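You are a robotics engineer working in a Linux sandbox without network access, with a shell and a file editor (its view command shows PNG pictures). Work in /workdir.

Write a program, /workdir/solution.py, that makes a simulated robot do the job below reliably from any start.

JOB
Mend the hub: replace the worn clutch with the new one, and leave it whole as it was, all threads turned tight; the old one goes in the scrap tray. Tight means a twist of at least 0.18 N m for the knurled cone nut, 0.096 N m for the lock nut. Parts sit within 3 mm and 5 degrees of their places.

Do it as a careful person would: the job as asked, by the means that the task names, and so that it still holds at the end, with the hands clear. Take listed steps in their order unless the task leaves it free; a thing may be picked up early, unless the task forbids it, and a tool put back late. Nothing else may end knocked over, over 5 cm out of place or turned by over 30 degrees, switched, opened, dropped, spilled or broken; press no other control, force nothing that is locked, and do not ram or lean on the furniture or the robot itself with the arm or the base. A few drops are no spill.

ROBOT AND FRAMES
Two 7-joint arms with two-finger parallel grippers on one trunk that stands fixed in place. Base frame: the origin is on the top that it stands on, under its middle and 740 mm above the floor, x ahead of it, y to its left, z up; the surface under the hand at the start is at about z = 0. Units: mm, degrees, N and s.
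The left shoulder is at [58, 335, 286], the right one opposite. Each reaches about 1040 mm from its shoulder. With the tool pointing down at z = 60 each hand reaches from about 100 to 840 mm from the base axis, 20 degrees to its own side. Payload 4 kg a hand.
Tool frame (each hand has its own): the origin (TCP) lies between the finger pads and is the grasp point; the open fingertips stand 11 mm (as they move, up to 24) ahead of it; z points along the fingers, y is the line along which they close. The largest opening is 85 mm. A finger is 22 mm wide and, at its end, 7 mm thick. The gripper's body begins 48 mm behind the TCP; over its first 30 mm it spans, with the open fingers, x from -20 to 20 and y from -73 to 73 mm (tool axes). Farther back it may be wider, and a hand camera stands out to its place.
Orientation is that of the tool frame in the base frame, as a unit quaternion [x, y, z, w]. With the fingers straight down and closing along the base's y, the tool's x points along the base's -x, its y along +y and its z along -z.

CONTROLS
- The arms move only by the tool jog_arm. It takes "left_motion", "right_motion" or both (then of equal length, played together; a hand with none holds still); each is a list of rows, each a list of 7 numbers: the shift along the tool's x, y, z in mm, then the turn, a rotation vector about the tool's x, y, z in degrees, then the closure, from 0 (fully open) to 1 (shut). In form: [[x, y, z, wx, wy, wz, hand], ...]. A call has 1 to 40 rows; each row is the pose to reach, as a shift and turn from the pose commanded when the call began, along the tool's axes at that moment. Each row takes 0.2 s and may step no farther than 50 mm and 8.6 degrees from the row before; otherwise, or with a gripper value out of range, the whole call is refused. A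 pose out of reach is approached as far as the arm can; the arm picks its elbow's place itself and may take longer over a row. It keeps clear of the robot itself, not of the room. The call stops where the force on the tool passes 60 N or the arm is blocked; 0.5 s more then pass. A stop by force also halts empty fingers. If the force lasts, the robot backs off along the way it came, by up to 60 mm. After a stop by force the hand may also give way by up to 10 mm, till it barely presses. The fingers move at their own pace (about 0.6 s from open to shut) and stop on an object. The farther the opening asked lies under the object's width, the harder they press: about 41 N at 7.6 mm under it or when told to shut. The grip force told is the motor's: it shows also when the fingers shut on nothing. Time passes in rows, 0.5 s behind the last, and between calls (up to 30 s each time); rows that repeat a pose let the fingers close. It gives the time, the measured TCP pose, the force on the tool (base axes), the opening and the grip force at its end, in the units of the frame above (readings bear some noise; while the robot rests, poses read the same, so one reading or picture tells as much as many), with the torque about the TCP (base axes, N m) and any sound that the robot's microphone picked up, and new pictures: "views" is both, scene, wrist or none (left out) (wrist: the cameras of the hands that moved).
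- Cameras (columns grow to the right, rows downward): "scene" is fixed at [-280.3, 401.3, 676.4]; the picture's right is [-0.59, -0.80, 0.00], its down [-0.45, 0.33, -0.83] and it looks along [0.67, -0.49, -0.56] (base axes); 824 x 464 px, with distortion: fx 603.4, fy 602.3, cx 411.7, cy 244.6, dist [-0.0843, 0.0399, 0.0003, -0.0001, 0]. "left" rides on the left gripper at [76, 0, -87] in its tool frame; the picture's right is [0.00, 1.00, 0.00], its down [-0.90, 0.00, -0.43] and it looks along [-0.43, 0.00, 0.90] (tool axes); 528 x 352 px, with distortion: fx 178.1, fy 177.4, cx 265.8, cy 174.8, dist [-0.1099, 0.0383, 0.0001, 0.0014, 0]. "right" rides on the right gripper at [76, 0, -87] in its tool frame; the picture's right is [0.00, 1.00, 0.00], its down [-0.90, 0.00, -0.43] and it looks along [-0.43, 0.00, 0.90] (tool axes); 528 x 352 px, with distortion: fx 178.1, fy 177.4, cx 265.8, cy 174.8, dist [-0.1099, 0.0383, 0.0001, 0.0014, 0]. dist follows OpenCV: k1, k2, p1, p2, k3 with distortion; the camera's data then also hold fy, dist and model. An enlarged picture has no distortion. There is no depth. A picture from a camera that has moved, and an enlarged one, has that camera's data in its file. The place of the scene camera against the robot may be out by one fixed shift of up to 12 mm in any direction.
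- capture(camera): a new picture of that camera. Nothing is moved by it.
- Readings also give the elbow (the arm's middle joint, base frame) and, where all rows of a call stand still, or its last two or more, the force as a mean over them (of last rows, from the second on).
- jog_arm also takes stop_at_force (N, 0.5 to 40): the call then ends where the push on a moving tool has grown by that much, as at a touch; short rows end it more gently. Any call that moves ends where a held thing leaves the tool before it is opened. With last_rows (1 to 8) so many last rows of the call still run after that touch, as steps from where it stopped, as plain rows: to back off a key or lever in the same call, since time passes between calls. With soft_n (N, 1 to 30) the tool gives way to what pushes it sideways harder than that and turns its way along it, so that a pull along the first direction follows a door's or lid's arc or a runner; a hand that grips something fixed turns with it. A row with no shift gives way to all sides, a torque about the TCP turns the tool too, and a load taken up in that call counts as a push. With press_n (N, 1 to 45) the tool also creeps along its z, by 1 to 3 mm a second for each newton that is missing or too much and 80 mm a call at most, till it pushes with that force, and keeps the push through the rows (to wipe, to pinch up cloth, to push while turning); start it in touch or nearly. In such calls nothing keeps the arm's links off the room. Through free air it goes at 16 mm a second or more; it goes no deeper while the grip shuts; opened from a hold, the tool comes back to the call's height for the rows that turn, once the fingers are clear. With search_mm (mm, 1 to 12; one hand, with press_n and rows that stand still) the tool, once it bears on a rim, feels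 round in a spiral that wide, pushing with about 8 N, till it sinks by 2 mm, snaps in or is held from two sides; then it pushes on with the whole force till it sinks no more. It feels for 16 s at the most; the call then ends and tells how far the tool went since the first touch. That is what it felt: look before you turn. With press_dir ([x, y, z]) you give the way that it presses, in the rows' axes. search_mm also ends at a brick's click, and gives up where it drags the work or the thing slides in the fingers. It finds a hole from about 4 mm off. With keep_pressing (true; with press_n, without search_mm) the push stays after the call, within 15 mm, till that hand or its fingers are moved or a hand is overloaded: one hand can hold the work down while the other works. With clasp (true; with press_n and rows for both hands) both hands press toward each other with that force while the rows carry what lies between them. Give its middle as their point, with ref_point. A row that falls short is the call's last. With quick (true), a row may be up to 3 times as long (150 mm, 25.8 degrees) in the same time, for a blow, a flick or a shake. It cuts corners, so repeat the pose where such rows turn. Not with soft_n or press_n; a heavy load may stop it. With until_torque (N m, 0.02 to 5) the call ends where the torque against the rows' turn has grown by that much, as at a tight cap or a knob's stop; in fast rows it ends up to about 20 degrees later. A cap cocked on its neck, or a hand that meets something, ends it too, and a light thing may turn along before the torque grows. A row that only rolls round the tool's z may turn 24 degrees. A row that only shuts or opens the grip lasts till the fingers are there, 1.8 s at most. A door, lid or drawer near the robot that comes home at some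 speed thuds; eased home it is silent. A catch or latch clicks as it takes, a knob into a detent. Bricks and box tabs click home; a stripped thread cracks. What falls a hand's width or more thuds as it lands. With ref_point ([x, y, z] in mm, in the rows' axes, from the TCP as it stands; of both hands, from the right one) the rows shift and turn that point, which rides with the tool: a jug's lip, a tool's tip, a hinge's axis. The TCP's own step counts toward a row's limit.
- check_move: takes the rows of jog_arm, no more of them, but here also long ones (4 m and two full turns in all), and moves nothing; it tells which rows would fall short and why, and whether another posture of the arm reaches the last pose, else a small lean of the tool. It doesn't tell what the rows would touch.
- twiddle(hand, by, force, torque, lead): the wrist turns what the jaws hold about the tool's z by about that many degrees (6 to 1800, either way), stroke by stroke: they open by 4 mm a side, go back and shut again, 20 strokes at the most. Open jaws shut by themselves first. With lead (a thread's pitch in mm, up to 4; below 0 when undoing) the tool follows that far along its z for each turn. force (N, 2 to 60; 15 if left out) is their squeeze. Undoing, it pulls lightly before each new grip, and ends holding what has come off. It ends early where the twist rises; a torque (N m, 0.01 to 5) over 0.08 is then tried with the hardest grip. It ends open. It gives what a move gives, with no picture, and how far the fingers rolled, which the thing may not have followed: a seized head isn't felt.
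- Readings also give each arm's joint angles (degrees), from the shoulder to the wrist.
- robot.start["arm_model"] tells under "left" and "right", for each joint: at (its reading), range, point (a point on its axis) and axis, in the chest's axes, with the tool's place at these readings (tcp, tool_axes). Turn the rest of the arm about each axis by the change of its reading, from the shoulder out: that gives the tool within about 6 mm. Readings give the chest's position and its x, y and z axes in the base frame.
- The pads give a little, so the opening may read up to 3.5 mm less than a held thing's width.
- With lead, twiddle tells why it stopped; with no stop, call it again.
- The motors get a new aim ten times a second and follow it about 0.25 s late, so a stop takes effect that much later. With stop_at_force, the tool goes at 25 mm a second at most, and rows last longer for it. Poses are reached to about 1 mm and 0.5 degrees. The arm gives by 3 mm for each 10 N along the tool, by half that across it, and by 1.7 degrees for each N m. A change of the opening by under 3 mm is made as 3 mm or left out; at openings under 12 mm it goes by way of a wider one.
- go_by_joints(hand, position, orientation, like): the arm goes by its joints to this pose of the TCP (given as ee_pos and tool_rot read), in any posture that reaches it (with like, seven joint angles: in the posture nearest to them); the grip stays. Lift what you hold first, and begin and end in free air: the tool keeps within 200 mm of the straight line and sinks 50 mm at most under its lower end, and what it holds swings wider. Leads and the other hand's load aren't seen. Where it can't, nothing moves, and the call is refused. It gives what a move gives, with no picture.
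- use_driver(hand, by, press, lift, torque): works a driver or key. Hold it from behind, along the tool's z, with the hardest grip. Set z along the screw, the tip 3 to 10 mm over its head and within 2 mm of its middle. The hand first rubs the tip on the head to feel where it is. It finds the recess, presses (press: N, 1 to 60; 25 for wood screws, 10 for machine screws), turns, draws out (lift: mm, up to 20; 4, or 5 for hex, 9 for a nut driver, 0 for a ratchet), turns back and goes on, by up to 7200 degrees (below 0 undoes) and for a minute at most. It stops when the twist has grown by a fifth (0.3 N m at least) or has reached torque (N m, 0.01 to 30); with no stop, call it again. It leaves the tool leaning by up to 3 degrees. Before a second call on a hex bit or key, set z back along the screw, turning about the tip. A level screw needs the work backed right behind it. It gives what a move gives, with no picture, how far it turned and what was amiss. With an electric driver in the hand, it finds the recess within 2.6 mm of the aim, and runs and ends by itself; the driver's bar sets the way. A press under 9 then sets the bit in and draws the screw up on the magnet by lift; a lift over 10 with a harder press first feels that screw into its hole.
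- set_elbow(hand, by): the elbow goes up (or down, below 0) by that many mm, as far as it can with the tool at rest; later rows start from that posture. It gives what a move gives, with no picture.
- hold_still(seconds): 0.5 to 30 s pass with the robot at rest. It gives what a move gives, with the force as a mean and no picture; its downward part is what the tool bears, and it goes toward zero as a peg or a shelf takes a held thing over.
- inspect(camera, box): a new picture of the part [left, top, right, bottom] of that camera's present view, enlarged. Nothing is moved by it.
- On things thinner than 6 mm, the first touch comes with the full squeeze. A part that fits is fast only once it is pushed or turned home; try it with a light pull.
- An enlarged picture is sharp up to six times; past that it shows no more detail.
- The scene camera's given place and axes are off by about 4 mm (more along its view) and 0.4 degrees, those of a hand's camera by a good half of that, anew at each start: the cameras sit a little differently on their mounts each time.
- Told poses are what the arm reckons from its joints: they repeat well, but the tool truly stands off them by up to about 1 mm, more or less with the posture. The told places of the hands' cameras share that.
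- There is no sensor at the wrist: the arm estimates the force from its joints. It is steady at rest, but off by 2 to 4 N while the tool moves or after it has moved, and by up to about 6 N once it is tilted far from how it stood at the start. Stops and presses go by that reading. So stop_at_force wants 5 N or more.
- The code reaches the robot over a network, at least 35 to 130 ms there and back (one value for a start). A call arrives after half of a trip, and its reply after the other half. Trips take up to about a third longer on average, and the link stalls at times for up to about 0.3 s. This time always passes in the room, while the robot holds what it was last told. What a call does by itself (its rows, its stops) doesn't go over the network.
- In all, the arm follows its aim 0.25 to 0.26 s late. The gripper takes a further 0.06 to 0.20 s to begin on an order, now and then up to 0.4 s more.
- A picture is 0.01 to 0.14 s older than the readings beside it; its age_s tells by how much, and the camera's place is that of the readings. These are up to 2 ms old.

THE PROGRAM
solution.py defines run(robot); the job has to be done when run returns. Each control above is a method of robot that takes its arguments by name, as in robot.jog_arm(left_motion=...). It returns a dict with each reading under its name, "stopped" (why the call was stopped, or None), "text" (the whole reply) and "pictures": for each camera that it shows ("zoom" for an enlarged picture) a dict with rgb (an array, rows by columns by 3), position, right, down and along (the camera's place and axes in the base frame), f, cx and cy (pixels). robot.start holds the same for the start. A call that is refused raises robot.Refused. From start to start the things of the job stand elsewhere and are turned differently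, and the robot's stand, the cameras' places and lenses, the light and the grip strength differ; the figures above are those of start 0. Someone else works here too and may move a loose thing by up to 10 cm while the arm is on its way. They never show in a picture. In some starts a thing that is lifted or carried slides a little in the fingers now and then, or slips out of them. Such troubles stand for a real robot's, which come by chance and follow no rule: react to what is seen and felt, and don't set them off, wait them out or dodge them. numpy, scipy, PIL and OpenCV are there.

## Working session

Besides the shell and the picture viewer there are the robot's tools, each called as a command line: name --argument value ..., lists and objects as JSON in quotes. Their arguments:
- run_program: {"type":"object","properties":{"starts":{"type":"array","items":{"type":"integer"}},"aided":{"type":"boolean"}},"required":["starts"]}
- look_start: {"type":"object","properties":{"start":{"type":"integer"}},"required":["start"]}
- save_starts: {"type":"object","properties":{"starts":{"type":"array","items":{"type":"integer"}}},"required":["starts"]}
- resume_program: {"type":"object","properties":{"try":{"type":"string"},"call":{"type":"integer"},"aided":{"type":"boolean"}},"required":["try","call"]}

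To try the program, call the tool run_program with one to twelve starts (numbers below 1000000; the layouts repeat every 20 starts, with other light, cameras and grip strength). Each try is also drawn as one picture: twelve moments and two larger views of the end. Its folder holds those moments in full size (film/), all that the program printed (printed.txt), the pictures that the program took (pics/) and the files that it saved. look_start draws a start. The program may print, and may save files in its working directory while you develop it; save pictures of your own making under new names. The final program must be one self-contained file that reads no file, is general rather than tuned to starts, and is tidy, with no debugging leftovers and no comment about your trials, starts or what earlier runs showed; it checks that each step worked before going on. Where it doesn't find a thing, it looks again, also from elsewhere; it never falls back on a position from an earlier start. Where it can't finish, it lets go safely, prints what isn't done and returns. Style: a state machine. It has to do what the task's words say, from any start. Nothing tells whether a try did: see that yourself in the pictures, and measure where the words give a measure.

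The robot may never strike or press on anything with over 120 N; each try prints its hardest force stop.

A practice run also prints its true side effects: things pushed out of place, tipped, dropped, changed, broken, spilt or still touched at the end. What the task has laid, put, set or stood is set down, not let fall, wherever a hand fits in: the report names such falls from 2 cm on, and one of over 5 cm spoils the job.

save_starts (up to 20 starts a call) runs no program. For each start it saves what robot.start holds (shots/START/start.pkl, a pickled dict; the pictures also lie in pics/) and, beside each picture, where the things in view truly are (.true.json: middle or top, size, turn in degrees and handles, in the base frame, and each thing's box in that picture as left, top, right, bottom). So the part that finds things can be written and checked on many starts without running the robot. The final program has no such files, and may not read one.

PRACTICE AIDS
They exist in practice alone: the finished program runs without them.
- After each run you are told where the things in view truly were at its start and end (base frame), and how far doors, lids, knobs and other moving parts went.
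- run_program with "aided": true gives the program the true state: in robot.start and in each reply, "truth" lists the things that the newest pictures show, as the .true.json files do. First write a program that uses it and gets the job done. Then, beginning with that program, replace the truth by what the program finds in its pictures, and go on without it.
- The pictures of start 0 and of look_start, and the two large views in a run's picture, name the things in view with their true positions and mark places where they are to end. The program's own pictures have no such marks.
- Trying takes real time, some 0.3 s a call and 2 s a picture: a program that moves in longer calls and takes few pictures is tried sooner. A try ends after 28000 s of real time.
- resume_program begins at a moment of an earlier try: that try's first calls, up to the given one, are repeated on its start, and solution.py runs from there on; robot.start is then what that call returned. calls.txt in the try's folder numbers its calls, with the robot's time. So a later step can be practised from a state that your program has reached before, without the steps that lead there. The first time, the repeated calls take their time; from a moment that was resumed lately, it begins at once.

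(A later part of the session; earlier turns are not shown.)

```bash
cd /workdir && cat dev/src/50_bench.py
```

```text
# ---------------------------------------------------------------- the bench: where things are, and ways among them

HOVER = 55.0
HIGH = 320.0
ANY_YAW = np.arange(0, 360, 10.0)
SURVEY = ((250, -300), (250, -80), (250, 140), (130, 50))
OUTSKIRTS = ((60, -130), (250, -500), (430, -330), (470, -80), (430, 150), (250, 300), (40, 200))


class Bench:
    """The working arm with all that is known of the things around it.

    places: the poses of the parts that aren't held. hold: the held part's pose in the tool.
    lookouts: the survey's poses with their pictures. goal: the pose that the hand last made for.
    shunned: poses at which the hand had trouble. misses: places where a part wasn't as it seemed.
    """

    def __init__(self, arm):
        self.arm = arm
        self.table = Table()
        self.hub = None
        self.tray = None
        self.places = {}
        self.held = None
        self.hold = None
        self.lookouts = []
        self.goal = None
        self.shunned = []
        self.misses = []

    def on_hub(self, pose):
        return self.hub is not None and distance(pose.pos, self.hub) < 6

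    def in_tray(self, places):
        if self.tray is None:
            return np.zeros(np.shape(places)[:-1], bool)
        return np.all(np.abs(self.tray.inverse().place(places))[..., :2] < TRAY_SIZE / 2, axis=-1)

    # -- room

    def posts(self, without=()):
        """The known things as upright cylinders: (x, y, radius, top). Tall ones get a wider berth."""
        rims = [pose.place(points) for part, pose in self.places.items() if part not in without
                for points, _ in part.shape.rims]
        posts = [(*rim.mean(0)[:2], np.hypot(*(rim - rim.mean(0))[:, :2].T).max(), rim[:, 2].max()) for rim in rims]
        if self.tray is not None:
            posts += [(x, y, 5, TRAY_RIM) for x, y, _ in self.tray.place(TRAY_WALL)]
        if self.hub is not None and "hub" not in without:
            posts += [(*self.hub[:2], 6, AXLE_TOP), (*self.hub[:2], 20, NEW_CLUTCH.seat)]
        return [(x, y, radius + top / 30, top) for x, y, radius, top in posts]

    def room(self, poses, width, without=(), slack=0.0):
        """For each pose of the tool, the clearance of each ball of the hand and the forearm."""
        balls = hand_balls(width)
        points = np.array([np.vstack([pose.place(balls[:, :3]), self.arm.forearm(pose)]) for pose in poses])
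        return self.table.clearance(points, self.posts(without), slack) - np.append(balls[:, 3], 4 * [60])

    def is_clear(self, poses):
        """Whether the hand and its load have room at all these poses."""
        if self.held:
            load = np.array([(pose * self.hold).place(self.held.shape.corners[::7]) for pose in poses])
            if self.table.clearance(load, self.posts()).min() < 9:
                return False
        return self.room(poses, self.arm.opening).min() > 15

    def ranked(self, groups, width, without=(), least=0.0, slack=0.0):
        """Group by group, the best of the poses that the arm reaches from above with at least that clearance."""
        arm, ranked = self.arm, []
        for poses in groups:
            costs = []
            for pose in filter(arm.reaches, poses):
                room = self.room([pose.shifted(rise * UP) for rise in (0, 40, 100)], width, without, slack)
                if room.min() >= least and not any(pose.near(other, 20, 19) for other in self.shunned):
                    strain = abs(arm.roll_of(pose) - arm.roll) / 100 + arm.strain(pose)
                    costs.append(((np.maximum(35 + slack - room, 0) ** 2).sum() / 100 + strain, pose))
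            ranked += [pose for _, pose in sorted(costs, key=lambda entry: entry[0])[:24 // len(groups)]]
        return ranked

    def free_spots(self, part):
        """Bare places near the hub and in easy reach; first those with room to take the part to the hub."""
        table, ground = self.table, self.table.GROUND
        room = np.minimum(table.clearance(ground, self.posts()), table.clearance(ground + 120 * UP) - 30)
        room -= part.shape.radius
        reach = np.linalg.norm(ground[..., :2] - self.arm.shoulder[:2], axis=-1)
        scores = np.minimum(room, 72) - 0.12 * (np.linalg.norm(ground - self.hub, axis=-1) + (reach - 450).clip(0))
        usable = (room > 15) & (reach > 300) & (reach < 600) & (ground[..., 0] > 100) & (np.abs(ground[..., 1]) < 340)
        for miss in self.misses:
            usable &= ~table.within(miss, 50)
        places = islice(table.peaks(np.where(usable & ~self.in_tray(ground), scores, -999), 50, -999), 16)
        return sorted(places, key=lambda place: not self.is_handy(part, upright(place)))[:6]

    def takings(self, part, pose, grip, yaws, least, slack=0.0, without=()):
        """The ranked poses in which the open hand can take a loose part by that grip, at a yaw from these groups."""
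        tools = [[above(part.shape.floor(pose), grip.tool(pose, yaw), grip.width) for yaw in group] for group in yaws]
        return self.ranked(tools, grip.opening, [part, *without], least, slack)

    def is_handy(self, part, pose):
        """Whether there is room to spare for a grip that takes a part from this pose to the hub, or helps it up."""
        helping, _ = part.ways_to_take(pose)
        return any(self.takings(part, pose, grip, [yaws[::2]], least=6) for grip, yaws in helping)

    def hindrances(self, part, slack):
        """The parts near a loose one, nearest first, if the hand could get at it without them."""
        pose = self.places[part]
        gaps = {other: distance(where.pos, pose.pos) - other.shape.size
                for other, where in self.places.items() if other is not part and not self.in_tray(where.pos)}
        near = sorted((other for other in gaps if gaps[other] < 90), key=gaps.get)
        ways = chain(*part.ways_to_take(pose)) if near and slack else ()
        return near * any(self.takings(part, pose, grip, [yaws], -slack / 8, slack, near) for grip, yaws in ways)

    # -- ways

    def route(self, goal):
        """The corners of a way up, across at the lowest level that is clear, and down."""
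        arm = self.arm
        lowest = max(arm.aim.pos[2], goal.pos[2])
        for level in np.arange(lowest, max(lowest + 1, 440), 20):
            start, end = (arm.raised(pose, level) for pose in (arm.aim, goal))
            if self.is_clear([start] + arm.way(start, end, 15)):
                break
        return [start, end, goal]

    def travel(self, goal):
        """Follow the route; go by feel on a leg that passes close by something."""
        arm = self.arm
        for corner in self.route(goal):
            if not corner.near(arm.aim, 0.2, 0.1):
                for pose in arm.way(arm.aim, corner, 600, 120):
                    if self.room(arm.way(arm.aim, pose, 15), arm.opening, slack=25).min() > 8:
                        arm.go(pose, stride=30 if self.held else 45)
                    elif not arm.feel(pose, 15):
                        raise Trouble("the hand met something on its way")
                    arm.raise_elbow()

    def straighten(self, toward):
        """Rise, and go by the joints into a posture with the elbow straight up, high over a pose."""
        arm, level = self.arm, HIGH + (60 if self.held else 0)
        if arm.aim.pos[2] < level - 15:
            arm.move(arm.raised(Pose(arm.aim.pos, pointing_down(yaw_of(arm.aim.rot))), level))
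        if arm.aim.pos[2] < level - 15:
            raise Trouble("the arm can't rise")
        reach = np.clip(distance(toward.pos, arm.shoulder), 330, 540)
        goal = arm.over(arm.shoulder + reach * heading(arm.azimuth(toward.pos)), level,
                        np.clip(arm.roll_of(toward), -125, 125))
        with suppress(arm.robot.Refused):
            arm.swing(goal, arm.joints(goal))

    def approach(self, ranked, height):
        """Go that high over the first of the ranked poses that the arm can really take, and give it."""
        if not ranked:
            return None
        for afresh in [True] if self.arm.askew and not self.held else [False, True]:
            if afresh:
                self.straighten(ranked[0])
            for pose in ranked:
                if self.arm.can_pass(self.route(pose.shifted(height * UP)) + [pose]):
                    self.goal = pose
                    self.travel(pose.shifted(height * UP))
                    return pose
        return None

    def placings(self, spot, lean):
        """The tool's poses with that lean at which the held part rests on a spot."""
        rots = [pointing_down(yaw, lean) for yaw in ANY_YAW]
        tools = [self.held.shape.resting(spot, rot @ self.hold.rot) * self.hold.inverse() for rot in rots]
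        return [above(spot[2], tool, self.arm.width) for tool in tools]

    # -- looking

    def look_from(self, place, height):
        """Put the camera over a place, with the TCP at that height or more; tells whether it got there."""
        rots = [pointing_down(yaw, 12) for yaw in ANY_YAW[::2]]
        groups = [[Pose(at(place - rot @ CAMERA, height + rise), rot) for rot in rots] for rise in (0, 50, 100, 150)]
        return self.try_for(self.ranked(groups, self.arm.opening, least=10))

    def try_for(self, ranked):
        """Go to one of these poses to look; it does no harm to fall short in free air."""
        try:
            return self.approach(ranked, 0) is not None
        except Trouble:
            if self.arm.reading["stopped"]:
                raise
            return False

    def map_here(self, before=None):
        """Add a picture to the map of the table, with the known things in it marked."""
        view = self.arm.capture()
        for part, pose in self.places.items():
            view.cover(pose.place(part.shape.middle + 1.15 * (part.shape.corners - part.shape.middle)))
        if before is not None and self.hub is not None:
            for part in (SHELL, SPROCKET, LOCK_NUT):
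                view.cover(at(self.hub, part.seat) + part.shape.corners)
        self.table.add(view, before)
        return view

    def sweeps(self, near=None):
        """Look ever more widely; after each round, give the number of its first view."""
        views = self.table.views
        if near is None:
            yield 0
        self.arm.fingers(FULL_OPENING)
        first = len(views)
        for pose, before in self.lookouts:
            if self.try_for([pose]):
                self.map_here(before)
        yield first
        around = SURVEY if near is None else [near + 110 * heading(angle) for angle in (0, 90, 180, 270)]
        for places in (around, OUTSKIRTS):
            first = len(views)
            for place in places:
                if self.look_from(at(place, 0), 300):
                    self.map_here()
            yield first

    def odd_spots(self, part, since, moved):
        """Places where the views agree on a thing of about the part's size that isn't known."""
        table, ground, shape = self.table, self.table.GROUND, part.shape
        height = min(shape.height, 45) * 0.7
        odd = table.evidence("odd", height, since)
        if moved:
            odd *= 1 - 0.65 * ndimage.maximum_filter(table.evidence("odd", height, until=2 + len(SURVEY)), 3)
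        scores = ndimage.gaussian_filter(odd, shape.radius / 22)
        ring = cv2.morphologyEx(np.pad(disc((shape.size + 14) / table.CELL), 1), cv2.MORPH_GRADIENT, disc(1))
        scores -= 0.7 * ndimage.percentile_filter(odd, 75, footprint=ring)
        known = [(x, y, radius, 60) for x, y, radius, _ in self.posts()]
        scores *= (table.clearance(ground + 55 * UP, known) > 4) & table.within(self.hub, 700)
        return list(table.peaks(scores, 45, 0.12))

    def blinds(self, part, pose):
        """What hides a part that sits on the hub."""
        if not self.on_hub(pose):
            return []
        over = [(other.shape, upright(pose.pos, other.seat, where.spin))
                for other, where in self.places.items() if self.on_hub(where) and other.seat > part.seat]
        return over + [(AXLE, upright(pose.pos))]

    def fit_part(self, view, part, guesses, reach, rise, tilt=0.01, tries=1):
        """A part's best pose within `reach` of the guesses, about `rise` of their height and `tilt` of their tilt."""
        shape, blinds = part.shape, self.blinds(part, guesses[0])
        spread = [2, 2, rise, tilt, tilt, 4 if shape.sides or not guesses[0].on_end else 0.01]
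        found = search(view, shape, guesses, reach, blinds)
        fits = [refine(view, shape, pose, spread, blinds) for pose in found[:tries]]
        return refine(view, shape, max(fits, key=BY_MATCH)[0], spread, blinds)

    def sight(self, part, guess, reach, rise=1.0):
        """Look for a part near a guessed pose; gives its pose and how well it matches."""
        view = self.arm.zoom(guess.place(part.shape.middle), part.shape.size + reach + 5)
        return self.fit_part(view, part, spins(part.shape, guess), reach, rise, 0.01 if guess.on_end else 3)

    def fits_at(self, view, part, place, fallen):
        """The best fits of a part near a place: upright or, if it may have fallen, however it can rest or lean."""
        shape = part.shape

        def fit(tilts, give):
            step = 12 if give > 1 or shape.size < 30 else 5
            rots = [turn(way * UP) @ turn([0, tilt, 0])
                    for tilt in tilts for way in ([0] if tilt % 180 == 0 else range(0, 360, step))]
            guesses = [shape.resting(place, spun.rot) for rot in rots for spun in spins(shape, Pose(place, rot))]
            return self.fit_part(view, part, guesses, shape.reach, self.unevenness(place) + give / 3, give, tries=4)

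        fits = [fit([tilt], 0.01) for tilt in (part.tilts if fallen else [0])]
        if fallen and max(match for _, match in fits) < SURE_MATCH:
            pose, match = fit([20, 40, 60, 120, 140, 160], 6)
            fits.append((pose, match - 0.06))
        return fits

    def belief(self, view, part, pose):
        """How much a fit counts: less if it is partly out of view, on paint or lopsided; nothing on another part."""
        colours, corners, middle = Colours(view), pose.place(part.shape.corners), pose.place(part.shape.middle)
        others = [where.place(other.shape.middle) for other, where in self.places.items() if other is not part]
        painted = view.read(colours.red | colours.blue, 0.75 * corners + 0.25 * middle).mean()
        alone = all(np.linalg.norm(middle - other) > 15 for other in others)
        even = np.clip(1.3 - 2 * Sighting(view, part.shape, pose).lopsidedness(pose), 0, 1)
        return view.shows(corners).mean() * (1 - painted / 2) * even * alone

    def identify(self, part, place, fallen):
        """Look for a part near a place; gives its pose and how well it matches."""
        view = self.arm.zoom(place + part.shape.middle, part.shape.size + part.shape.reach + 3)
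        fits = self.fits_at(view, part, place, fallen)
        if fallen and place[2] == 0 and distance(place, self.hub) < 100:
            fits += self.fits_at(view, part, at(place, BRAKE_ARM_TOP), fallen)
        return max(((pose, match * self.belief(view, part, pose)) for pose, match in fits), key=BY_MATCH)

    def examine(self, part, place, fallen):
        """Identify a part from right above a place. A doubtful match has to come up anew from a second side."""
        height, middle = place[2] + part.shape.height + 130, part.shape.middle
        if not self.look_from(place, height):
            return None, 0.0
        pose, match = self.identify(part, place, fallen)
        place = at(pose.place(middle), place[2])
        sides = (place + 70 * heading(self.arm.azimuth(place) + way) for way in (180, 90, 270, 0))
        if 0.8 * FAIR_MATCH < match < SURE_MATCH and any(self.look_from(side, height) for side in sides):
            other, again = self.identify(part, place, fallen)
            agreed = np.linalg.norm(other.place(middle) - pose.place(middle)) < 12
            pose = pose if agreed and match > again else other
            match = (match + again) / 2 if agreed else again - 0.1
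        return pose, match - 0.1 * sum(distance(pose.pos, miss) < 15 for miss in self.misses)

    def hunches(self, part, near):
        """Round by round, the places where a part may be. One that fell over the axle may hang on its tip."""
        if near is not None:
            yield [self.ground(near) if distance(near, self.hub) > 40 else at(self.hub, AXLE_TOP - 8)]
        for count, since in enumerate(self.sweeps(near)):
            places = [self.ground(spot) for spot in self.odd_spots(part, since, moved=near is not None)[:6]]
            if count == 0 and part in NUTS and SPROCKET in self.places:
                ledge = self.places[SPROCKET].place(SPROCKET_LEDGE * UP)
                places += [ledge + 22 * heading(way) for way in (0, 120, 240)]
            yield places

    def find(self, part, near):
        """A part's pose, or None. The longer the search has gone on, the poorer a match will do."""
        best, enough = (None, 0.0), 0.38
        for count, places in enumerate(self.hunches(part, near), 1):
            for place in places:
                best = max(best, self.examine(part, place, fallen=near is not None), key=BY_MATCH)
                if best[1] > enough:
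                    break
            if best[1] > enough - 0.04 * count:
                break
        return best[0] if best[1] > FAIR_MATCH else None

    def ground(self, place):
        """The point of the table, or of the tray's floor, under a place."""
        return at(place, TRAY_FLOOR if self.in_tray(place) else 0)

    def unevenness(self, place):
        """How unsure the height of the ground is: near the hub a part may lie on its plate."""
        return 3.0 if distance(place, self.hub) < 80 else 0.3

    def sight_held(self):
        """Look how the held part sits in the fingers; if it has slid, note that and tell by how far."""
        arm, shape = self.arm, self.held.shape
        view = arm.zoom((arm.aim * self.hold).place(shape.middle), 1.3 * shape.size + 9)
        tool, grasp = arm.pose, Pose(np.array([0, 0, fingertip(arm.width) - 8]), np.eye(3))

        def best_of(pitches, drops, reach):
            slides = [tool * grasp.varied([0, 0, 0, 0, pitch, 0]) * grasp.inverse() for pitch in pitches]
            guesses = [(slide * self.hold).shifted(-drop * UP) for slide in slides for drop in drops]
            spread = [2, 0.5, 2, 0.5, 3, 3 if shape.sides else 0.01]
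            return refine(view, shape, search(view, shape, guesses, reach)[0], spread, axes=tool.rot)

        pose, match = best_of([0], [0], 7)
        if match < SURE_MATCH:
            slid = best_of(np.arange(-24, 25, 8), np.arange(-4, 0.2 * shape.height + 7, 4), 12)
            pose, match = slid if slid[1] > match + 0.03 else (pose, match)
        hold, ends = tool.inverse() * pose, [0 * UP, shape.height * UP]
        slide = np.linalg.norm(hold.place(ends) - self.hold.place(ends), axis=1).max()
        if match < FAIR_MATCH or slide < 2:
            return 0.0
        self.hold = hold
        return slide

    def height_on_axle(self, part, spin, heights):
        """How high a part on the axle stands, near one of these heights; the camera sees it from aside."""
        view, axle = self.arm.zoom(at(self.hub, max(heights)), 40), [(AXLE, upright(self.hub))]
        guesses = [upright(self.hub, height, spin) for height in heights]
        fits = [refine(view, part.shape, guess, [0.3, 0.3, 1.5, 0.01, 0.01, 4], axle) for guess in guesses]
        return max(fits, key=BY_MATCH)[0].pos[2]

    def sight_tray(self, near):
        """Lay the tray's outline over the red near a place, and note its pose; tells whether it is there."""
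        view, line = self.arm.capture(), np.arange(-220, 221, 2.5)
        if self.held:
            view.cover((self.arm.pose * self.hold).place(self.held.shape.corners))
        plane = at(near, TRAY_RIM) + np.stack(np.meshgrid(line, line, [0.0], indexing="ij"), -1)[:, :, 0]
        red = view.read((2.0 * Colours(view).red - 1) * (view.covered == 0), plane)
        patch = plane[52:-52, 52:-52] - at(near, TRAY_RIM)
        best = least = 0.25
        for spin in range(0, 180, 5):
            outline = np.all(np.abs(patch @ turn(spin * UP))[..., :2] <= TRAY_SIZE / 2, axis=-1)
            share = cv2.filter2D(red, -1, outline.astype(np.float32), borderType=cv2.BORDER_CONSTANT) / outline.sum()
            if share.max() > best:
                best, self.tray = share.max(), upright(plane[np.unravel_index(share.argmax(), share.shape)], 0, spin)
        return best > least

    def note_hub(self, place, plate):
        """Put the hub in the map. Its brake arm shines like the wood, but lies nearly along the plate."""
        table, self.hub = self.table, at(place, 0)
        way = min(range(0, 180, 2), key=lambda way: np.percentile(np.abs((plate - self.hub) @ heading(way + 90)), 90))
        along = heading(way + BRAKE_ARM_SKEW)
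        brake_arm = [table.within(self.hub + out * along, 18 + abs(out) / 9) for out in range(-90, 91, 15)]
        table.bound(table.within(self.hub, 85), highest=20)
        table.bound(np.any(brake_arm, axis=0), lowest=BRAKE_ARM_TOP + 5)

    def calibrate(self, sights):
        """From the same parts seen at several turns of the wrist: the hub's axis and the camera's true seat."""
        def misses(numbers):
            mount = upright((0, 0)).varied(numbers[:6])
            rows = [numbers[:6] / [2, 2, 3, 0.25, 0.25, 0.25]]
            for view, part, pose in sights:
                mark = 0.7 * part.shape.height
                seen = view.pose.inverse().place(pose.place(mark * UP))
                miss = (view.told * mount).inverse().place(at(numbers[6:], part.seat + mark)) - seen
                depth = miss @ unit(seen)
                rows += [(miss - depth * unit(seen)) / 0.3, [depth * part.shape.radius / 25]]
            return np.concatenate(rows)

        result = least_squares(misses, [0] * 6 + list(sights[-1][2].pos[:2]), loss="soft_l1")
        agreed = np.sqrt(np.mean(result.fun ** 2)) < 2
        if agreed:
            self.arm.mount, self.hub = upright((0, 0)).varied(result.x[:6]), at(result.x[6:], 0)
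        return agreed
```

```bash
cd /workdir && cat dev/src/60_job.py
```

```text
# ---------------------------------------------------------------- the job

MOST_STEPS, MOST_TROUBLES = 300, 30


class Job:
    """The state machine. Each state does one step, checks it, and gives the next state.

    next_step picks the state that suits what is known. With no troubles, they come in this order:
        survey, find_hub, measure_hub, find_tray, search_for (the new clutch);
        from the top of the hub down: unscrew (a nut), take_off, and set_down or scrap;
        from the bottom up: pick_up, put_on, screw_on (a nut);
        check.
    A trouble leads to recover, a lost part to retake or search_for, and a dead end to give_up.

    stack: the parts on the axle, from below. undone: how far each nut is turned back from tight.
    missing: the lost parts, each with its last pose. regrip: the held part has to be taken anew.
    balked: it has borne too early once. misfit: the part on top has to come off again.
    hemmed_in: the loose parts that the hand couldn't get at for the parts on the hub.
    """

    def __init__(self, robot):
        self.robot = robot
        self.arm = Arm(robot, "right")
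        self.bench = Bench(self.arm)
        self.surveyed = False
        self.stack = [WORN_CLUTCH, SHELL, SPROCKET, CONE_NUT, LOCK_NUT]
        self.undone = {nut: 0.0 for nut in NUTS}
        self.tight = set(NUTS)
        self.missing = {NEW_CLUTCH: None}
        self.first_spins = {}
        self.last_yaws = {}
        self.regrip = False
        self.balked = False
        self.misfit = False
        self.hemmed_in = set()

    def run(self):
        state, steps, troubles = self.next_step, 0, 0
        while state:
            steps += 1
            try:
                state = state() if steps < MOST_STEPS and troubles < MOST_TROUBLES else self.give_up()
            except (Trouble, self.robot.Refused) as trouble:
                print(f"{state.__name__}: {trouble}")
                troubles += 1
                state = self.recover

    @property
    def scrapped(self):
        pose = self.bench.places.get(WORN_CLUTCH)
        return pose is not None and bool(self.bench.in_tray(pose.place(WORN_CLUTCH.shape.middle)))

    @property
    def strays(self):
        """Loose parts that have come to lie on another part or too close to the hub."""
        return [part for part, pose in self.bench.places.items() if part not in self.stack and (
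            part in self.hemmed_in or part.shape.floor(pose) > 15
            or distance(pose.pos, self.bench.hub) < part.shape.size + 32)]

    @property
    def wanted(self):
        """The part that is to go to its place next."""
        if not self.scrapped:
            return WORN_CLUTCH
        return MENDED[len(self.stack)] if len(self.stack) < len(MENDED) else None

    def next_step(self):
        bench, top = self.bench, self.stack[-1] if self.stack else None
        if not self.surveyed:
            return self.survey
        if self.arm.mount is None:
            return self.find_hub
        if bench.tray is None:
            return self.find_tray
        if bench.held is WORN_CLUTCH:
            return self.scrap
        if bench.held:
            fit = not self.regrip and bench.held.grip.matches(bench.hold)
            return self.put_on if fit and bench.held is self.wanted and not self.strays else self.set_down
        if self.missing:
            return self.search_for
        if self.strays and not self.misfit:
            return self.pick_up
        if WORN_CLUTCH in self.stack or self.misfit:
            return self.unscrew if top in NUTS and self.undone[top] <= THREAD else self.take_off
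        if top in NUTS and top not in self.tight:
            return self.screw_on
        return self.pick_up if self.wanted else self.check

    # -- finding things

    def survey(self):
        """Put the left arm out of the way and map the table."""
        arm, bench, table = self.arm, self.bench, self.bench.table
        left = Arm(self.robot, "left")
        if not table.views:
            for each in (left, arm):
                table.add(each.view(each.lens))
            left.move(Pose(at(left.aim.pos, 460), left.aim.rot))
        left.swing(left.over(left.shoulder + 400 * heading(60), 460, -140), [-60, 10, 0, 80, 0, 90, 140])
        arm.go(Pose(at(arm.aim.pos, 430), arm.aim.rot))
        bench.lookouts = []
        for place in SURVEY:
            rot = pointing_down(min(180, arm.azimuth(at(place, 0)) + 145) if place[0] > 200 else 90, 12)
            arm.move(Pose(at(at(place, 0) - rot @ CAMERA, 430), rot))
            bench.lookouts.append((arm.aim, bench.map_here()))
        self.surveyed = True
        return self.next_step

    def find_hub(self):
        """The hub is a black sprocket high over a blue plate."""
        arm, bench, table = self.arm, self.bench, self.bench.table
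        for _ in bench.sweeps():
            blue = table.evidence("blue", 10)
            scores = (ndimage.uniform_filter(table.evidence("black", 117), 7)
                      * np.minimum(ndimage.uniform_filter(blue, 13) / 0.04, 1))
            for place in list(table.peaks(scores, 70, 0.12))[:3]:
                plate = table.GROUND[(blue > 0.25) & table.within(place, 95)]
                if len(plate) < 3 or not arm.reaches(arm.over(place, HIGH, -120)):
                    continue
                bench.straighten(arm.over(place, HIGH, -120))
                table.add(arm.capture())
                pose, match = bench.sight(SPROCKET, upright(place, SPROCKET.seat), 35)
                if match > FAIR_MATCH:
                    bench.note_hub(pose.pos, plate)
                    bench.places = {part: upright(pose.pos, part.seat) for part in self.stack}
                    return self.measure_hub
        return self.stop("the hub isn't in sight")

    def measure_hub(self):
        arm, bench = self.arm, self.bench
        sights = []
        for height, roll in ((270, -120), (195, -120), (195, 0), (195, 120)):
            arm.spin(arm.roll - roll)
            arm.go(arm.over(bench.hub, height, roll))
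            view = arm.zoom(at(bench.hub, 125), 48)
            for part in (LOCK_NUT, SPROCKET):
                pose, match = bench.fit_part(view, part, spins(part.shape, bench.places[part]), 9, rise=2)
                if match > GOOD_MATCH:
                    sights.append((view, part, pose))
                    bench.places[part] = pose
        if len(sights) < 6 or not bench.calibrate(sights):
            raise Trouble("the hub can't be measured")
        self.first_spins = {part: pose.spin for part, pose in bench.places.items()}
        bench.places = {part: upright(bench.hub, part.seat, self.first_spins[part]) for part in self.stack}
        return self.next_step

    def find_tray(self):
        bench, table = self.bench, self.bench.table
        for since in bench.sweeps():
            red = table.evidence("red", 14, since)
            for place in list(table.peaks(ndimage.uniform_filter(red, 9), 120, 0.2))[:3]:
                if bench.look_from(place, 300) and bench.sight_tray(place):
                    table.bound(ndimage.binary_dilation(red > 0.3, iterations=2) & table.within(place, 110), highest=0)
                    return self.next_step
        return self.stop("the scrap tray isn't in sight")

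    def search_for(self):
        """Find a part whose place isn't known: near where it was last, or anywhere on the table."""
        bench, table = self.bench, self.bench.table
        part, last = next(iter(self.missing.items()))
        pose = bench.find(part, last and last.place(part.shape.middle))
        if pose is None:
            return self.stop(f"the {part.name} isn't in sight")
        # A nut's ends look alike, so it is taken to point the way that it did last.
        if part in NUTS and pose.axis @ last.axis < -0.15:
            pose = part.shape.flipped(pose)
        corners = pose.place(part.shape.corners)
        blob = table.within(corners.mean(axis=0), part.shape.size + 12) & (table.heights < corners[:, 2].max() + 45)
        table.bound(blob, highest=0)
        bench.places[part] = pose
        del self.missing[part]
        return self.next_step

    # -- handling

    def resting(self, part):
        """A part's pose on the hub; a nut stands as high as it is undone."""
        known = self.bench.places.get(part)
        rise = np.clip(self.undone.get(part, 0), 0, THREAD) / 360 * PITCH
        return upright(self.bench.hub, part.seat + rise, known.spin if known else 0)

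    def lose(self, part, last):
        self.bench.places.pop(part, None)
        self.missing[part] = last

    def close_on(self, part, pose, width):
        """Shut the fingers on a part at `pose`."""
        arm, bench = self.arm, self.bench
        arm.fingers(width - 10)
        if abs(arm.width - width) > 2.5:
            if part not in self.stack:
                bench.misses.append(pose.pos)
                self.lose(part, pose)
            raise Trouble(f"the fingers missed the {part.name}")
        hold = arm.pose.inverse() * pose
        bench.hold = hold.shifted([0, -hold.place(part.shape.middle)[1], 0])
        bench.held, arm.loaded = part, True
        self.regrip = self.balked = False
        bench.places.pop(part, None)
        self.missing.pop(part, None)
        self.hemmed_in.discard(part)
        if part in self.stack:
            self.stack.remove(part)

    def let_go(self, pose, back=0.0):
        """Open the fingers on a part that is now at `pose`; draw the hand that far back, and up."""
        arm, bench = self.arm, self.bench
        part, bench.held, arm.loaded = bench.held, None, False
        bench.places[part], self.last_yaws[part] = pose, yaw_of(arm.aim.rot)
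        if bench.on_hub(pose):
            self.stack.append(part)
        arm.fingers(part.opening)
        if back:
            arm.go(arm.aim.shifted(-back * arm.aim.axis), stride=15)
        arm.go(arm.aim.shifted((self.over_the_axle(part) if bench.on_hub(pose) else HOVER) * UP), stride=25)

    def lift(self, height, force):
        """Lift the held part until it is all over that height; tells whether it came freely."""
        arm, bench = self.arm, self.bench
        lowest = (arm.aim * bench.hold).place(bench.held.shape.corners)[:, 2].min()
        return lowest > height or arm.feel(arm.aim.shifted((height - lowest) * UP), force)

    def lower(self, goal, beyond=3.5, stride=5.0):
        """Bring the held part down to `goal` until it bears; gives how far above that it stopped."""
        self.arm.feel(goal.shifted(-beyond * UP), 9, stride)
        return self.arm.pose.pos[2] - goal.pos[2]

    def put_down(self, place):
        """Lower the held part, which hangs over a place, let go of it and see how it has come to rest.

        If it bears too early at two places running, it is the part that hangs lower than it seems.
        """
        arm, bench, part = self.arm, self.bench, self.bench.held
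        pose = part.shape.resting(place, arm.aim.rot @ bench.hold.rot)
        if self.lower(above(place[2], pose * bench.hold.inverse(), arm.width)) > 12 and not self.balked:
            self.balked = True
            bench.misses.append(place)
            raise Trouble(f"the {part.name} met something on its way down")
        self.let_go(pose, back=45 if arm.aim.axis[2] > -0.6 else 0)
        if pose.tilt < 30:
            bench.places[part], match = bench.sight(part, upright(place, place[2], pose.spin), 12, rise=0.3)
            if match > GOOD_MATCH:
                return
        self.lose(part, pose)

    def over_the_axle(self, part):
        """How far over its grip on the hub the open hand is clear of the axle."""
        return AXLE_TOP + 20 - part.seat if part.grip.lean else HOVER - 10

    def approach_hub(self, part, groups, height):
        """Go that high over the best of these poses, at which the hand has a part on the hub; gives that pose."""
        goal = self.bench.approach(self.bench.ranked(groups, part.opening, ["hub", *self.stack], slack=5), height)
        if goal is None:
            raise Trouble(f"the hand can't get at the {part.name}'s seat")
        return goal

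    def reach_for(self, part, yaws):
        """Bring the open fingers round a part on the hub, at a yaw from these groups; gives the part's pose."""
        arm, bench, grip, pose = self.arm, self.bench, part.grip, self.resting(part)
        arm.fingers(part.opening)
        tools = [[grip.tool(pose, yaw) for yaw in group] for group in yaws]
        goal = self.approach_hub(part, tools, self.over_the_axle(part))
        seen, match = bench.sight(part, pose, 3)
        if match < FAIR_MATCH:
            raise Trouble(f"the {part.name} isn't on the hub")
        pose, yaw = upright(pose.pos, pose.pos[2], seen.spin), yaw_of(goal.rot)
        arm.settle(grip.tool(pose, yaw + (wrap(pose.spin + 90 - yaw, 60) if part is LOCK_NUT else 0)))
        return pose

    def reach_for_nut(self, nut, way):
        """Reach for a nut with the wrist wound back; gives a stroke that way, in whole flats, that it has room for."""
        arm = self.arm
        self.reach_for(nut, [[arm.azimuth(self.bench.hub) + way * roll] for roll in range(120, 0, -20)])
        return way * min((ROLL_RANGE + way * arm.roll) // 60, 4) * 60

    def stroke(self, nut, angle, squeeze):
        """Grip a nut and turn it along its thread; then open and turn back."""
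        angles = np.linspace(0, angle, int(abs(angle) / 23.9) + 2)
        rows = [((0, 0, PITCH * a / 360), (0, 0, a), nut.grip.width - squeeze) for a in angles]
        rows += [(rows[-1][0], (0, 0, a), nut.grip.width + 10) for a in angles[::-1]]
        if not self.arm.jog(rows):
            raise Trouble(f"the {nut.name} doesn't turn: {self.arm.reading['stopped'] or 'no room'}")

    def tighten(self, nut, angle, squeeze):
        """Turn a nut on in small steps; tells whether it stopped so firmly that it forced the fingers apart."""
        arm, widths, spread = self.arm, [], 0.9 if nut is LOCK_NUT else 0.5
        arm.fingers(nut.grip.width - squeeze)
        if not arm.holds:
            raise Trouble(f"the fingers missed the {nut.name}")
        while len(widths) < angle / 10:
            arm.jog([((0, 0, 0), (0, 0, 10), arm.opening)] * 2)
            widths.append(arm.width)
            if widths[-1] > min(widths) + spread:
                return True
        arm.fingers(nut.grip.width + 10)
        arm.spin(-angle)
        return False

    # -- the steps

    def unscrew(self):
        nut = self.stack[-1]
        stroke = self.reach_for_nut(nut, -1)
        self.tight.discard(nut)
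        while self.undone[nut] <= THREAD:
            self.stroke(nut, stroke, 9)
            self.undone[nut] -= stroke
        self.arm.go(self.arm.aim.shifted(self.over_the_axle(nut) * UP))
        return self.next_step

    def take_off(self, part=None):
        part = part or self.stack[-1]
        pose = self.reach_for(part, [ANY_YAW])
        self.close_on(part, pose, part.grip.width)
        self.misfit = False
        if self.lift(AXLE_TOP + 14, 20 if part in NUTS else 35):
            return self.next_step
        if part in NUTS:
            self.undone[part] = THREAD - 360
        self.lower(part.grip.tool(pose, yaw_of(self.arm.aim.rot)))
        self.let_go(pose)
        raise Trouble(f"the {part.name} doesn't come off")

    def retake(self):
        """A part that slipped near the axle may have fallen back on it."""
        return self.take_off(list(self.missing)[-1])

    def set_down(self):
        """Put the held part on the table, as nearly upright as the hand can lean.

        If it has to lie, it is best taken up again with its top toward the shoulder.
        """
        bench, part = self.bench, self.bench.held
        for lean, anyhow, spot in product(part.leans_to_rest(bench.hold), (False, True), bench.free_spots(part)):
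            groups, outward = [[], [], []], heading(self.arm.azimuth(spot))
            for tool in bench.placings(spot, lean):
                pose = tool * bench.hold
                rank = np.searchsorted([-0.5, 0.2], pose.axis @ outward) if 30 < pose.tilt < 150 else 0
                if anyhow or pose.tilt < 30 or bench.is_handy(part, pose):
                    groups[rank].append(tool)
            if bench.approach(bench.ranked([group for group in groups if group], part.opening, least=5), 30):
                if bench.sight_held() < 8:
                    self.put_down(spot)
                return self.next_step
        raise Trouble(f"there is no place for the {part.name}")

    def scrap(self):
        """Put the worn clutch in the tray. It needn't stand there, so the hand leans as suits its reach."""
        bench = self.bench
        if bench.look_from(bench.tray.pos, 230) and not bench.sight_tray(bench.tray.pos):
            bench.tray = None
            return self.next_step
        floor = at(bench.tray.pos, TRAY_FLOOR)
        tools = [bench.placings(floor, lean) for lean in (12, 25, -12, 35, -25)]
        if not bench.approach(bench.ranked(tools, WORN_CLUTCH.opening, least=-3, slack=5), 45):
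            raise Trouble("the hand can't get to the scrap tray")
        bench.sight_held()
        self.put_down(floor)
        return self.next_step

    def hover_over(self, part, slack):
        """Bring the open hand over a part on the table; gives the pose and the width at which to grip it."""
        arm, bench, pose = self.arm, self.bench, self.bench.places[part]
        for grip, yaws in chain(*part.ways_to_take(pose)):
            groups = [yaws]
            if part in (SHELL, SPROCKET) and grip is part.grip and part in self.last_yaws:
                groups.insert(0, [self.last_yaws[part]])
            ranked = bench.takings(part, pose, grip, groups, -slack / 8, slack)
            if ranked:
                arm.fingers(grip.opening)
            goal = bench.approach(ranked, HOVER)
            if goal is not None:
                return goal, grip.width
            bench.shunned += ranked
        return None

    def pick_up(self):
        """Take a stray or the wanted part; where others keep the hand from it, take one of them away first."""
        bench, part = self.bench, next(iter(self.strays), self.wanted)
        for slack in (0, 10, 25, 45):
            if way := self.hover_over(part, slack):
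                return self.grasp(part, *way)
            for other in bench.hindrances(part, slack):
                if other in self.stack:
                    self.hemmed_in.add(part)
                    self.misfit = True
                    return self.next_step
                if way := self.hover_over(other, slack):
                    return self.grasp(other, *way)
        bench.shunned.clear()
        raise Trouble(f"the hand can't get at the {part.name}")

    def grasp(self, part, goal, width):
        """See where the part under the hand lies now, go down round it, and lift it."""
        arm, bench, guess = self.arm, self.bench, self.bench.places[part]
        pose, match = bench.sight(part, guess, 14, bench.unevenness(guess.pos))
        if match < FAIR_MATCH:
            bench.misses.append(guess.pos)
            self.lose(part, guess)
            raise Trouble(f"the {part.name} isn't where it was")
        bench.places[part] = pose
        goal = pose * guess.inverse() * goal
        if not arm.feel(goal.shifted(25 * UP), 12):
            raise Trouble("the hand met something")
        arm.settle(goal.shifted(25 * UP))
        if not arm.feel(goal, 12) and arm.pose.pos[2] > goal.pos[2] + 3:
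            raise Trouble("the fingers met something")
        arm.rest()
        self.close_on(part, pose, width)
        if pose.tilt < 30 and not part.grip.matches(bench.hold):
            bench.misses.append(pose.pos)
        self.lift(part.shape.floor(pose) + 25, 20)
        return self.next_step

    def put_on(self):
        arm, bench, part = self.arm, self.bench, self.bench.held
        seat = self.resting(part)
        over = (AXLE_TOP + 4 - seat.pos[2]) * UP
        tools = [upright(seat.pos, seat.pos[2], self.first_spins.get(part, 0) + spin) * bench.hold.inverse()
                 for spin in range(0, 360, 10)]
        groups = [tools[:1], tools[1:]] if part in (SHELL, SPROCKET) else [tools]
        self.regrip = True
        goal = self.approach_hub(part, groups, over[2] + 10)
        seat = goal * bench.hold
        bench.sight_held()
        if not part.grip.matches(bench.hold):
            return self.set_down
        goal = seat * bench.hold.inverse()
        arm.settle(goal.shifted(over))
        if not arm.feel(goal.shifted(over - 9 * UP), 6, stride=1.5):
            arm.find_hole()
            goal = Pose(at(arm.aim.pos, goal.pos[2]), arm.aim.rot)
        short = self.lower(goal, beyond=8, stride=1.5) if part in NUTS else self.lower(goal)
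        if short > 3:
            raise Trouble(f"the {part.name} stops {short:.0f} mm over its seat")
        sunk = part in NUTS and short < -2
        if sunk and bench.height_on_axle(part, seat.spin, (part.seat, seat.pos[2])) < part.seat + 3:
            bench.hold = part.shape.flipped(bench.hold)
            raise Trouble(f"the {part.name} slides past its thread, so it is upside down")
        self.let_go(seat)
        if bench.sight(part, seat, 3)[1] < FAIR_MATCH:
            self.stack.pop()
            self.lose(part, seat)
            return self.retake
        return self.next_step

    def screw_on(self):
        arm, bench, nut = self.arm, self.bench, self.stack[-1]
        squeeze = 6 if nut is LOCK_NUT else 9
        self.undone[nut] = min(self.undone[nut], THREAD)
        stroke = self.reach_for_nut(nut, 1)
        while self.undone[nut] > 100:
            angle = min(stroke, self.undone[nut] - 60)
            self.undone[nut] -= angle
            self.stroke(nut, angle, squeeze)
        if not any(self.tighten(nut, stroke, squeeze) for _ in range(6)):
            self.misfit = True
            raise Trouble(f"the {nut.name} doesn't get tight")
        self.tight.add(nut)
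        self.undone[nut] = 0.0
        bench.places[nut] = self.resting(nut)
        arm.fingers(nut.opening)
        arm.go(arm.aim.shifted(self.over_the_axle(nut) * UP))
        return self.next_step

    def check(self):
        """The lock nut shows by its height that all under it is seated; the worn clutch has to be in the tray."""
        arm, bench = self.arm, self.bench
        overhead = [Pose(at(bench.hub, 205), pointing_down(yaw)) for yaw in ANY_YAW]
        bench.approach(bench.ranked([overhead], arm.opening), 0)
        pose, match = bench.sight(LOCK_NUT, self.resting(LOCK_NUT), 3, rise=3)
        if match < GOOD_MATCH or abs(pose.pos[2] - LOCK_NUT.seat) > 3:
            raise Trouble("the lock nut isn't on its seat")
        place = bench.places[WORN_CLUTCH].place(WORN_CLUTCH.shape.middle)
        if bench.look_from(place, 190):
            if bench.identify(WORN_CLUTCH, bench.ground(place), fallen=True)[1] < FAIR_MATCH:
                self.lose(WORN_CLUTCH, bench.places[WORN_CLUTCH])
            if not bench.sight_tray(place):
                bench.tray = None
        if not self.scrapped:
            return self.next_step
        self.withdraw()
        print("The hub is mended and the worn clutch is in the scrap tray.")
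        return None

    # -- troubles

    def recover(self):
        """Get the hand clear, and note a part that is gone from the fingers or a pose that failed."""
        arm, bench = self.arm, self.bench
        arm.rest()
        slipped = bench.held and not arm.holds
        if slipped:
            self.lose(bench.held, arm.pose * bench.hold)
            bench.held, arm.loaded = None, False
        elif bench.goal is not None:
            bench.shunned.append(bench.goal)
        bench.goal = None
        if bench.held:
            self.lift(AXLE_TOP + 14 if distance(arm.aim.pos, bench.hub) < 40 else 40, 35)
        else:
            if slipped or arm.holds:
                arm.fingers(arm.width + 36)
            arm.move(Pose(at(arm.aim.pos, max(arm.aim.pos[2], 210)), arm.aim.rot), stride=20)
        if slipped and distance(arm.aim.pos, bench.hub) < 120:
            return self.retake
        return self.next_step

    def withdraw(self):
        arm = self.arm
        arm.move(Pose(at(arm.aim.pos, max(arm.aim.pos[2], HIGH)), arm.aim.rot), stride=25)

    def stop(self, reason):
        print(f"Can't go on: {reason}.")
        return self.give_up

    def give_up(self):
        """Put down what is held, get the hand clear and tell what is left to do."""
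        arm, bench = self.arm, self.bench
        with suppress(Trouble, self.robot.Refused):
            self.recover()
            if bench.held:
                self.set_down()
        with suppress(Trouble, self.robot.Refused):
            if bench.held:
                arm.loaded = False
                arm.feel(Pose(at(arm.aim.pos, 25), arm.aim.rot), 9)
                arm.fingers(arm.width + 14)
            self.withdraw()
        left = [] if self.scrapped else ["the worn clutch isn't in the scrap tray"]
        left += [f"the {part.name} isn't on the hub" for part in MENDED if part not in self.stack]
        left += [f"the {nut.name} isn't tight" for nut in NUTS if nut in self.stack and nut not in self.tight]
        print("Not done:", "; ".join(left or ["the last check of the hub failed"]))
        return None


def run(robot):
    job = Job(robot)
    try:
        job.run()
    except Exception as error:
        print(f"Can't go on: {error!r}.")
        job.give_up()
```

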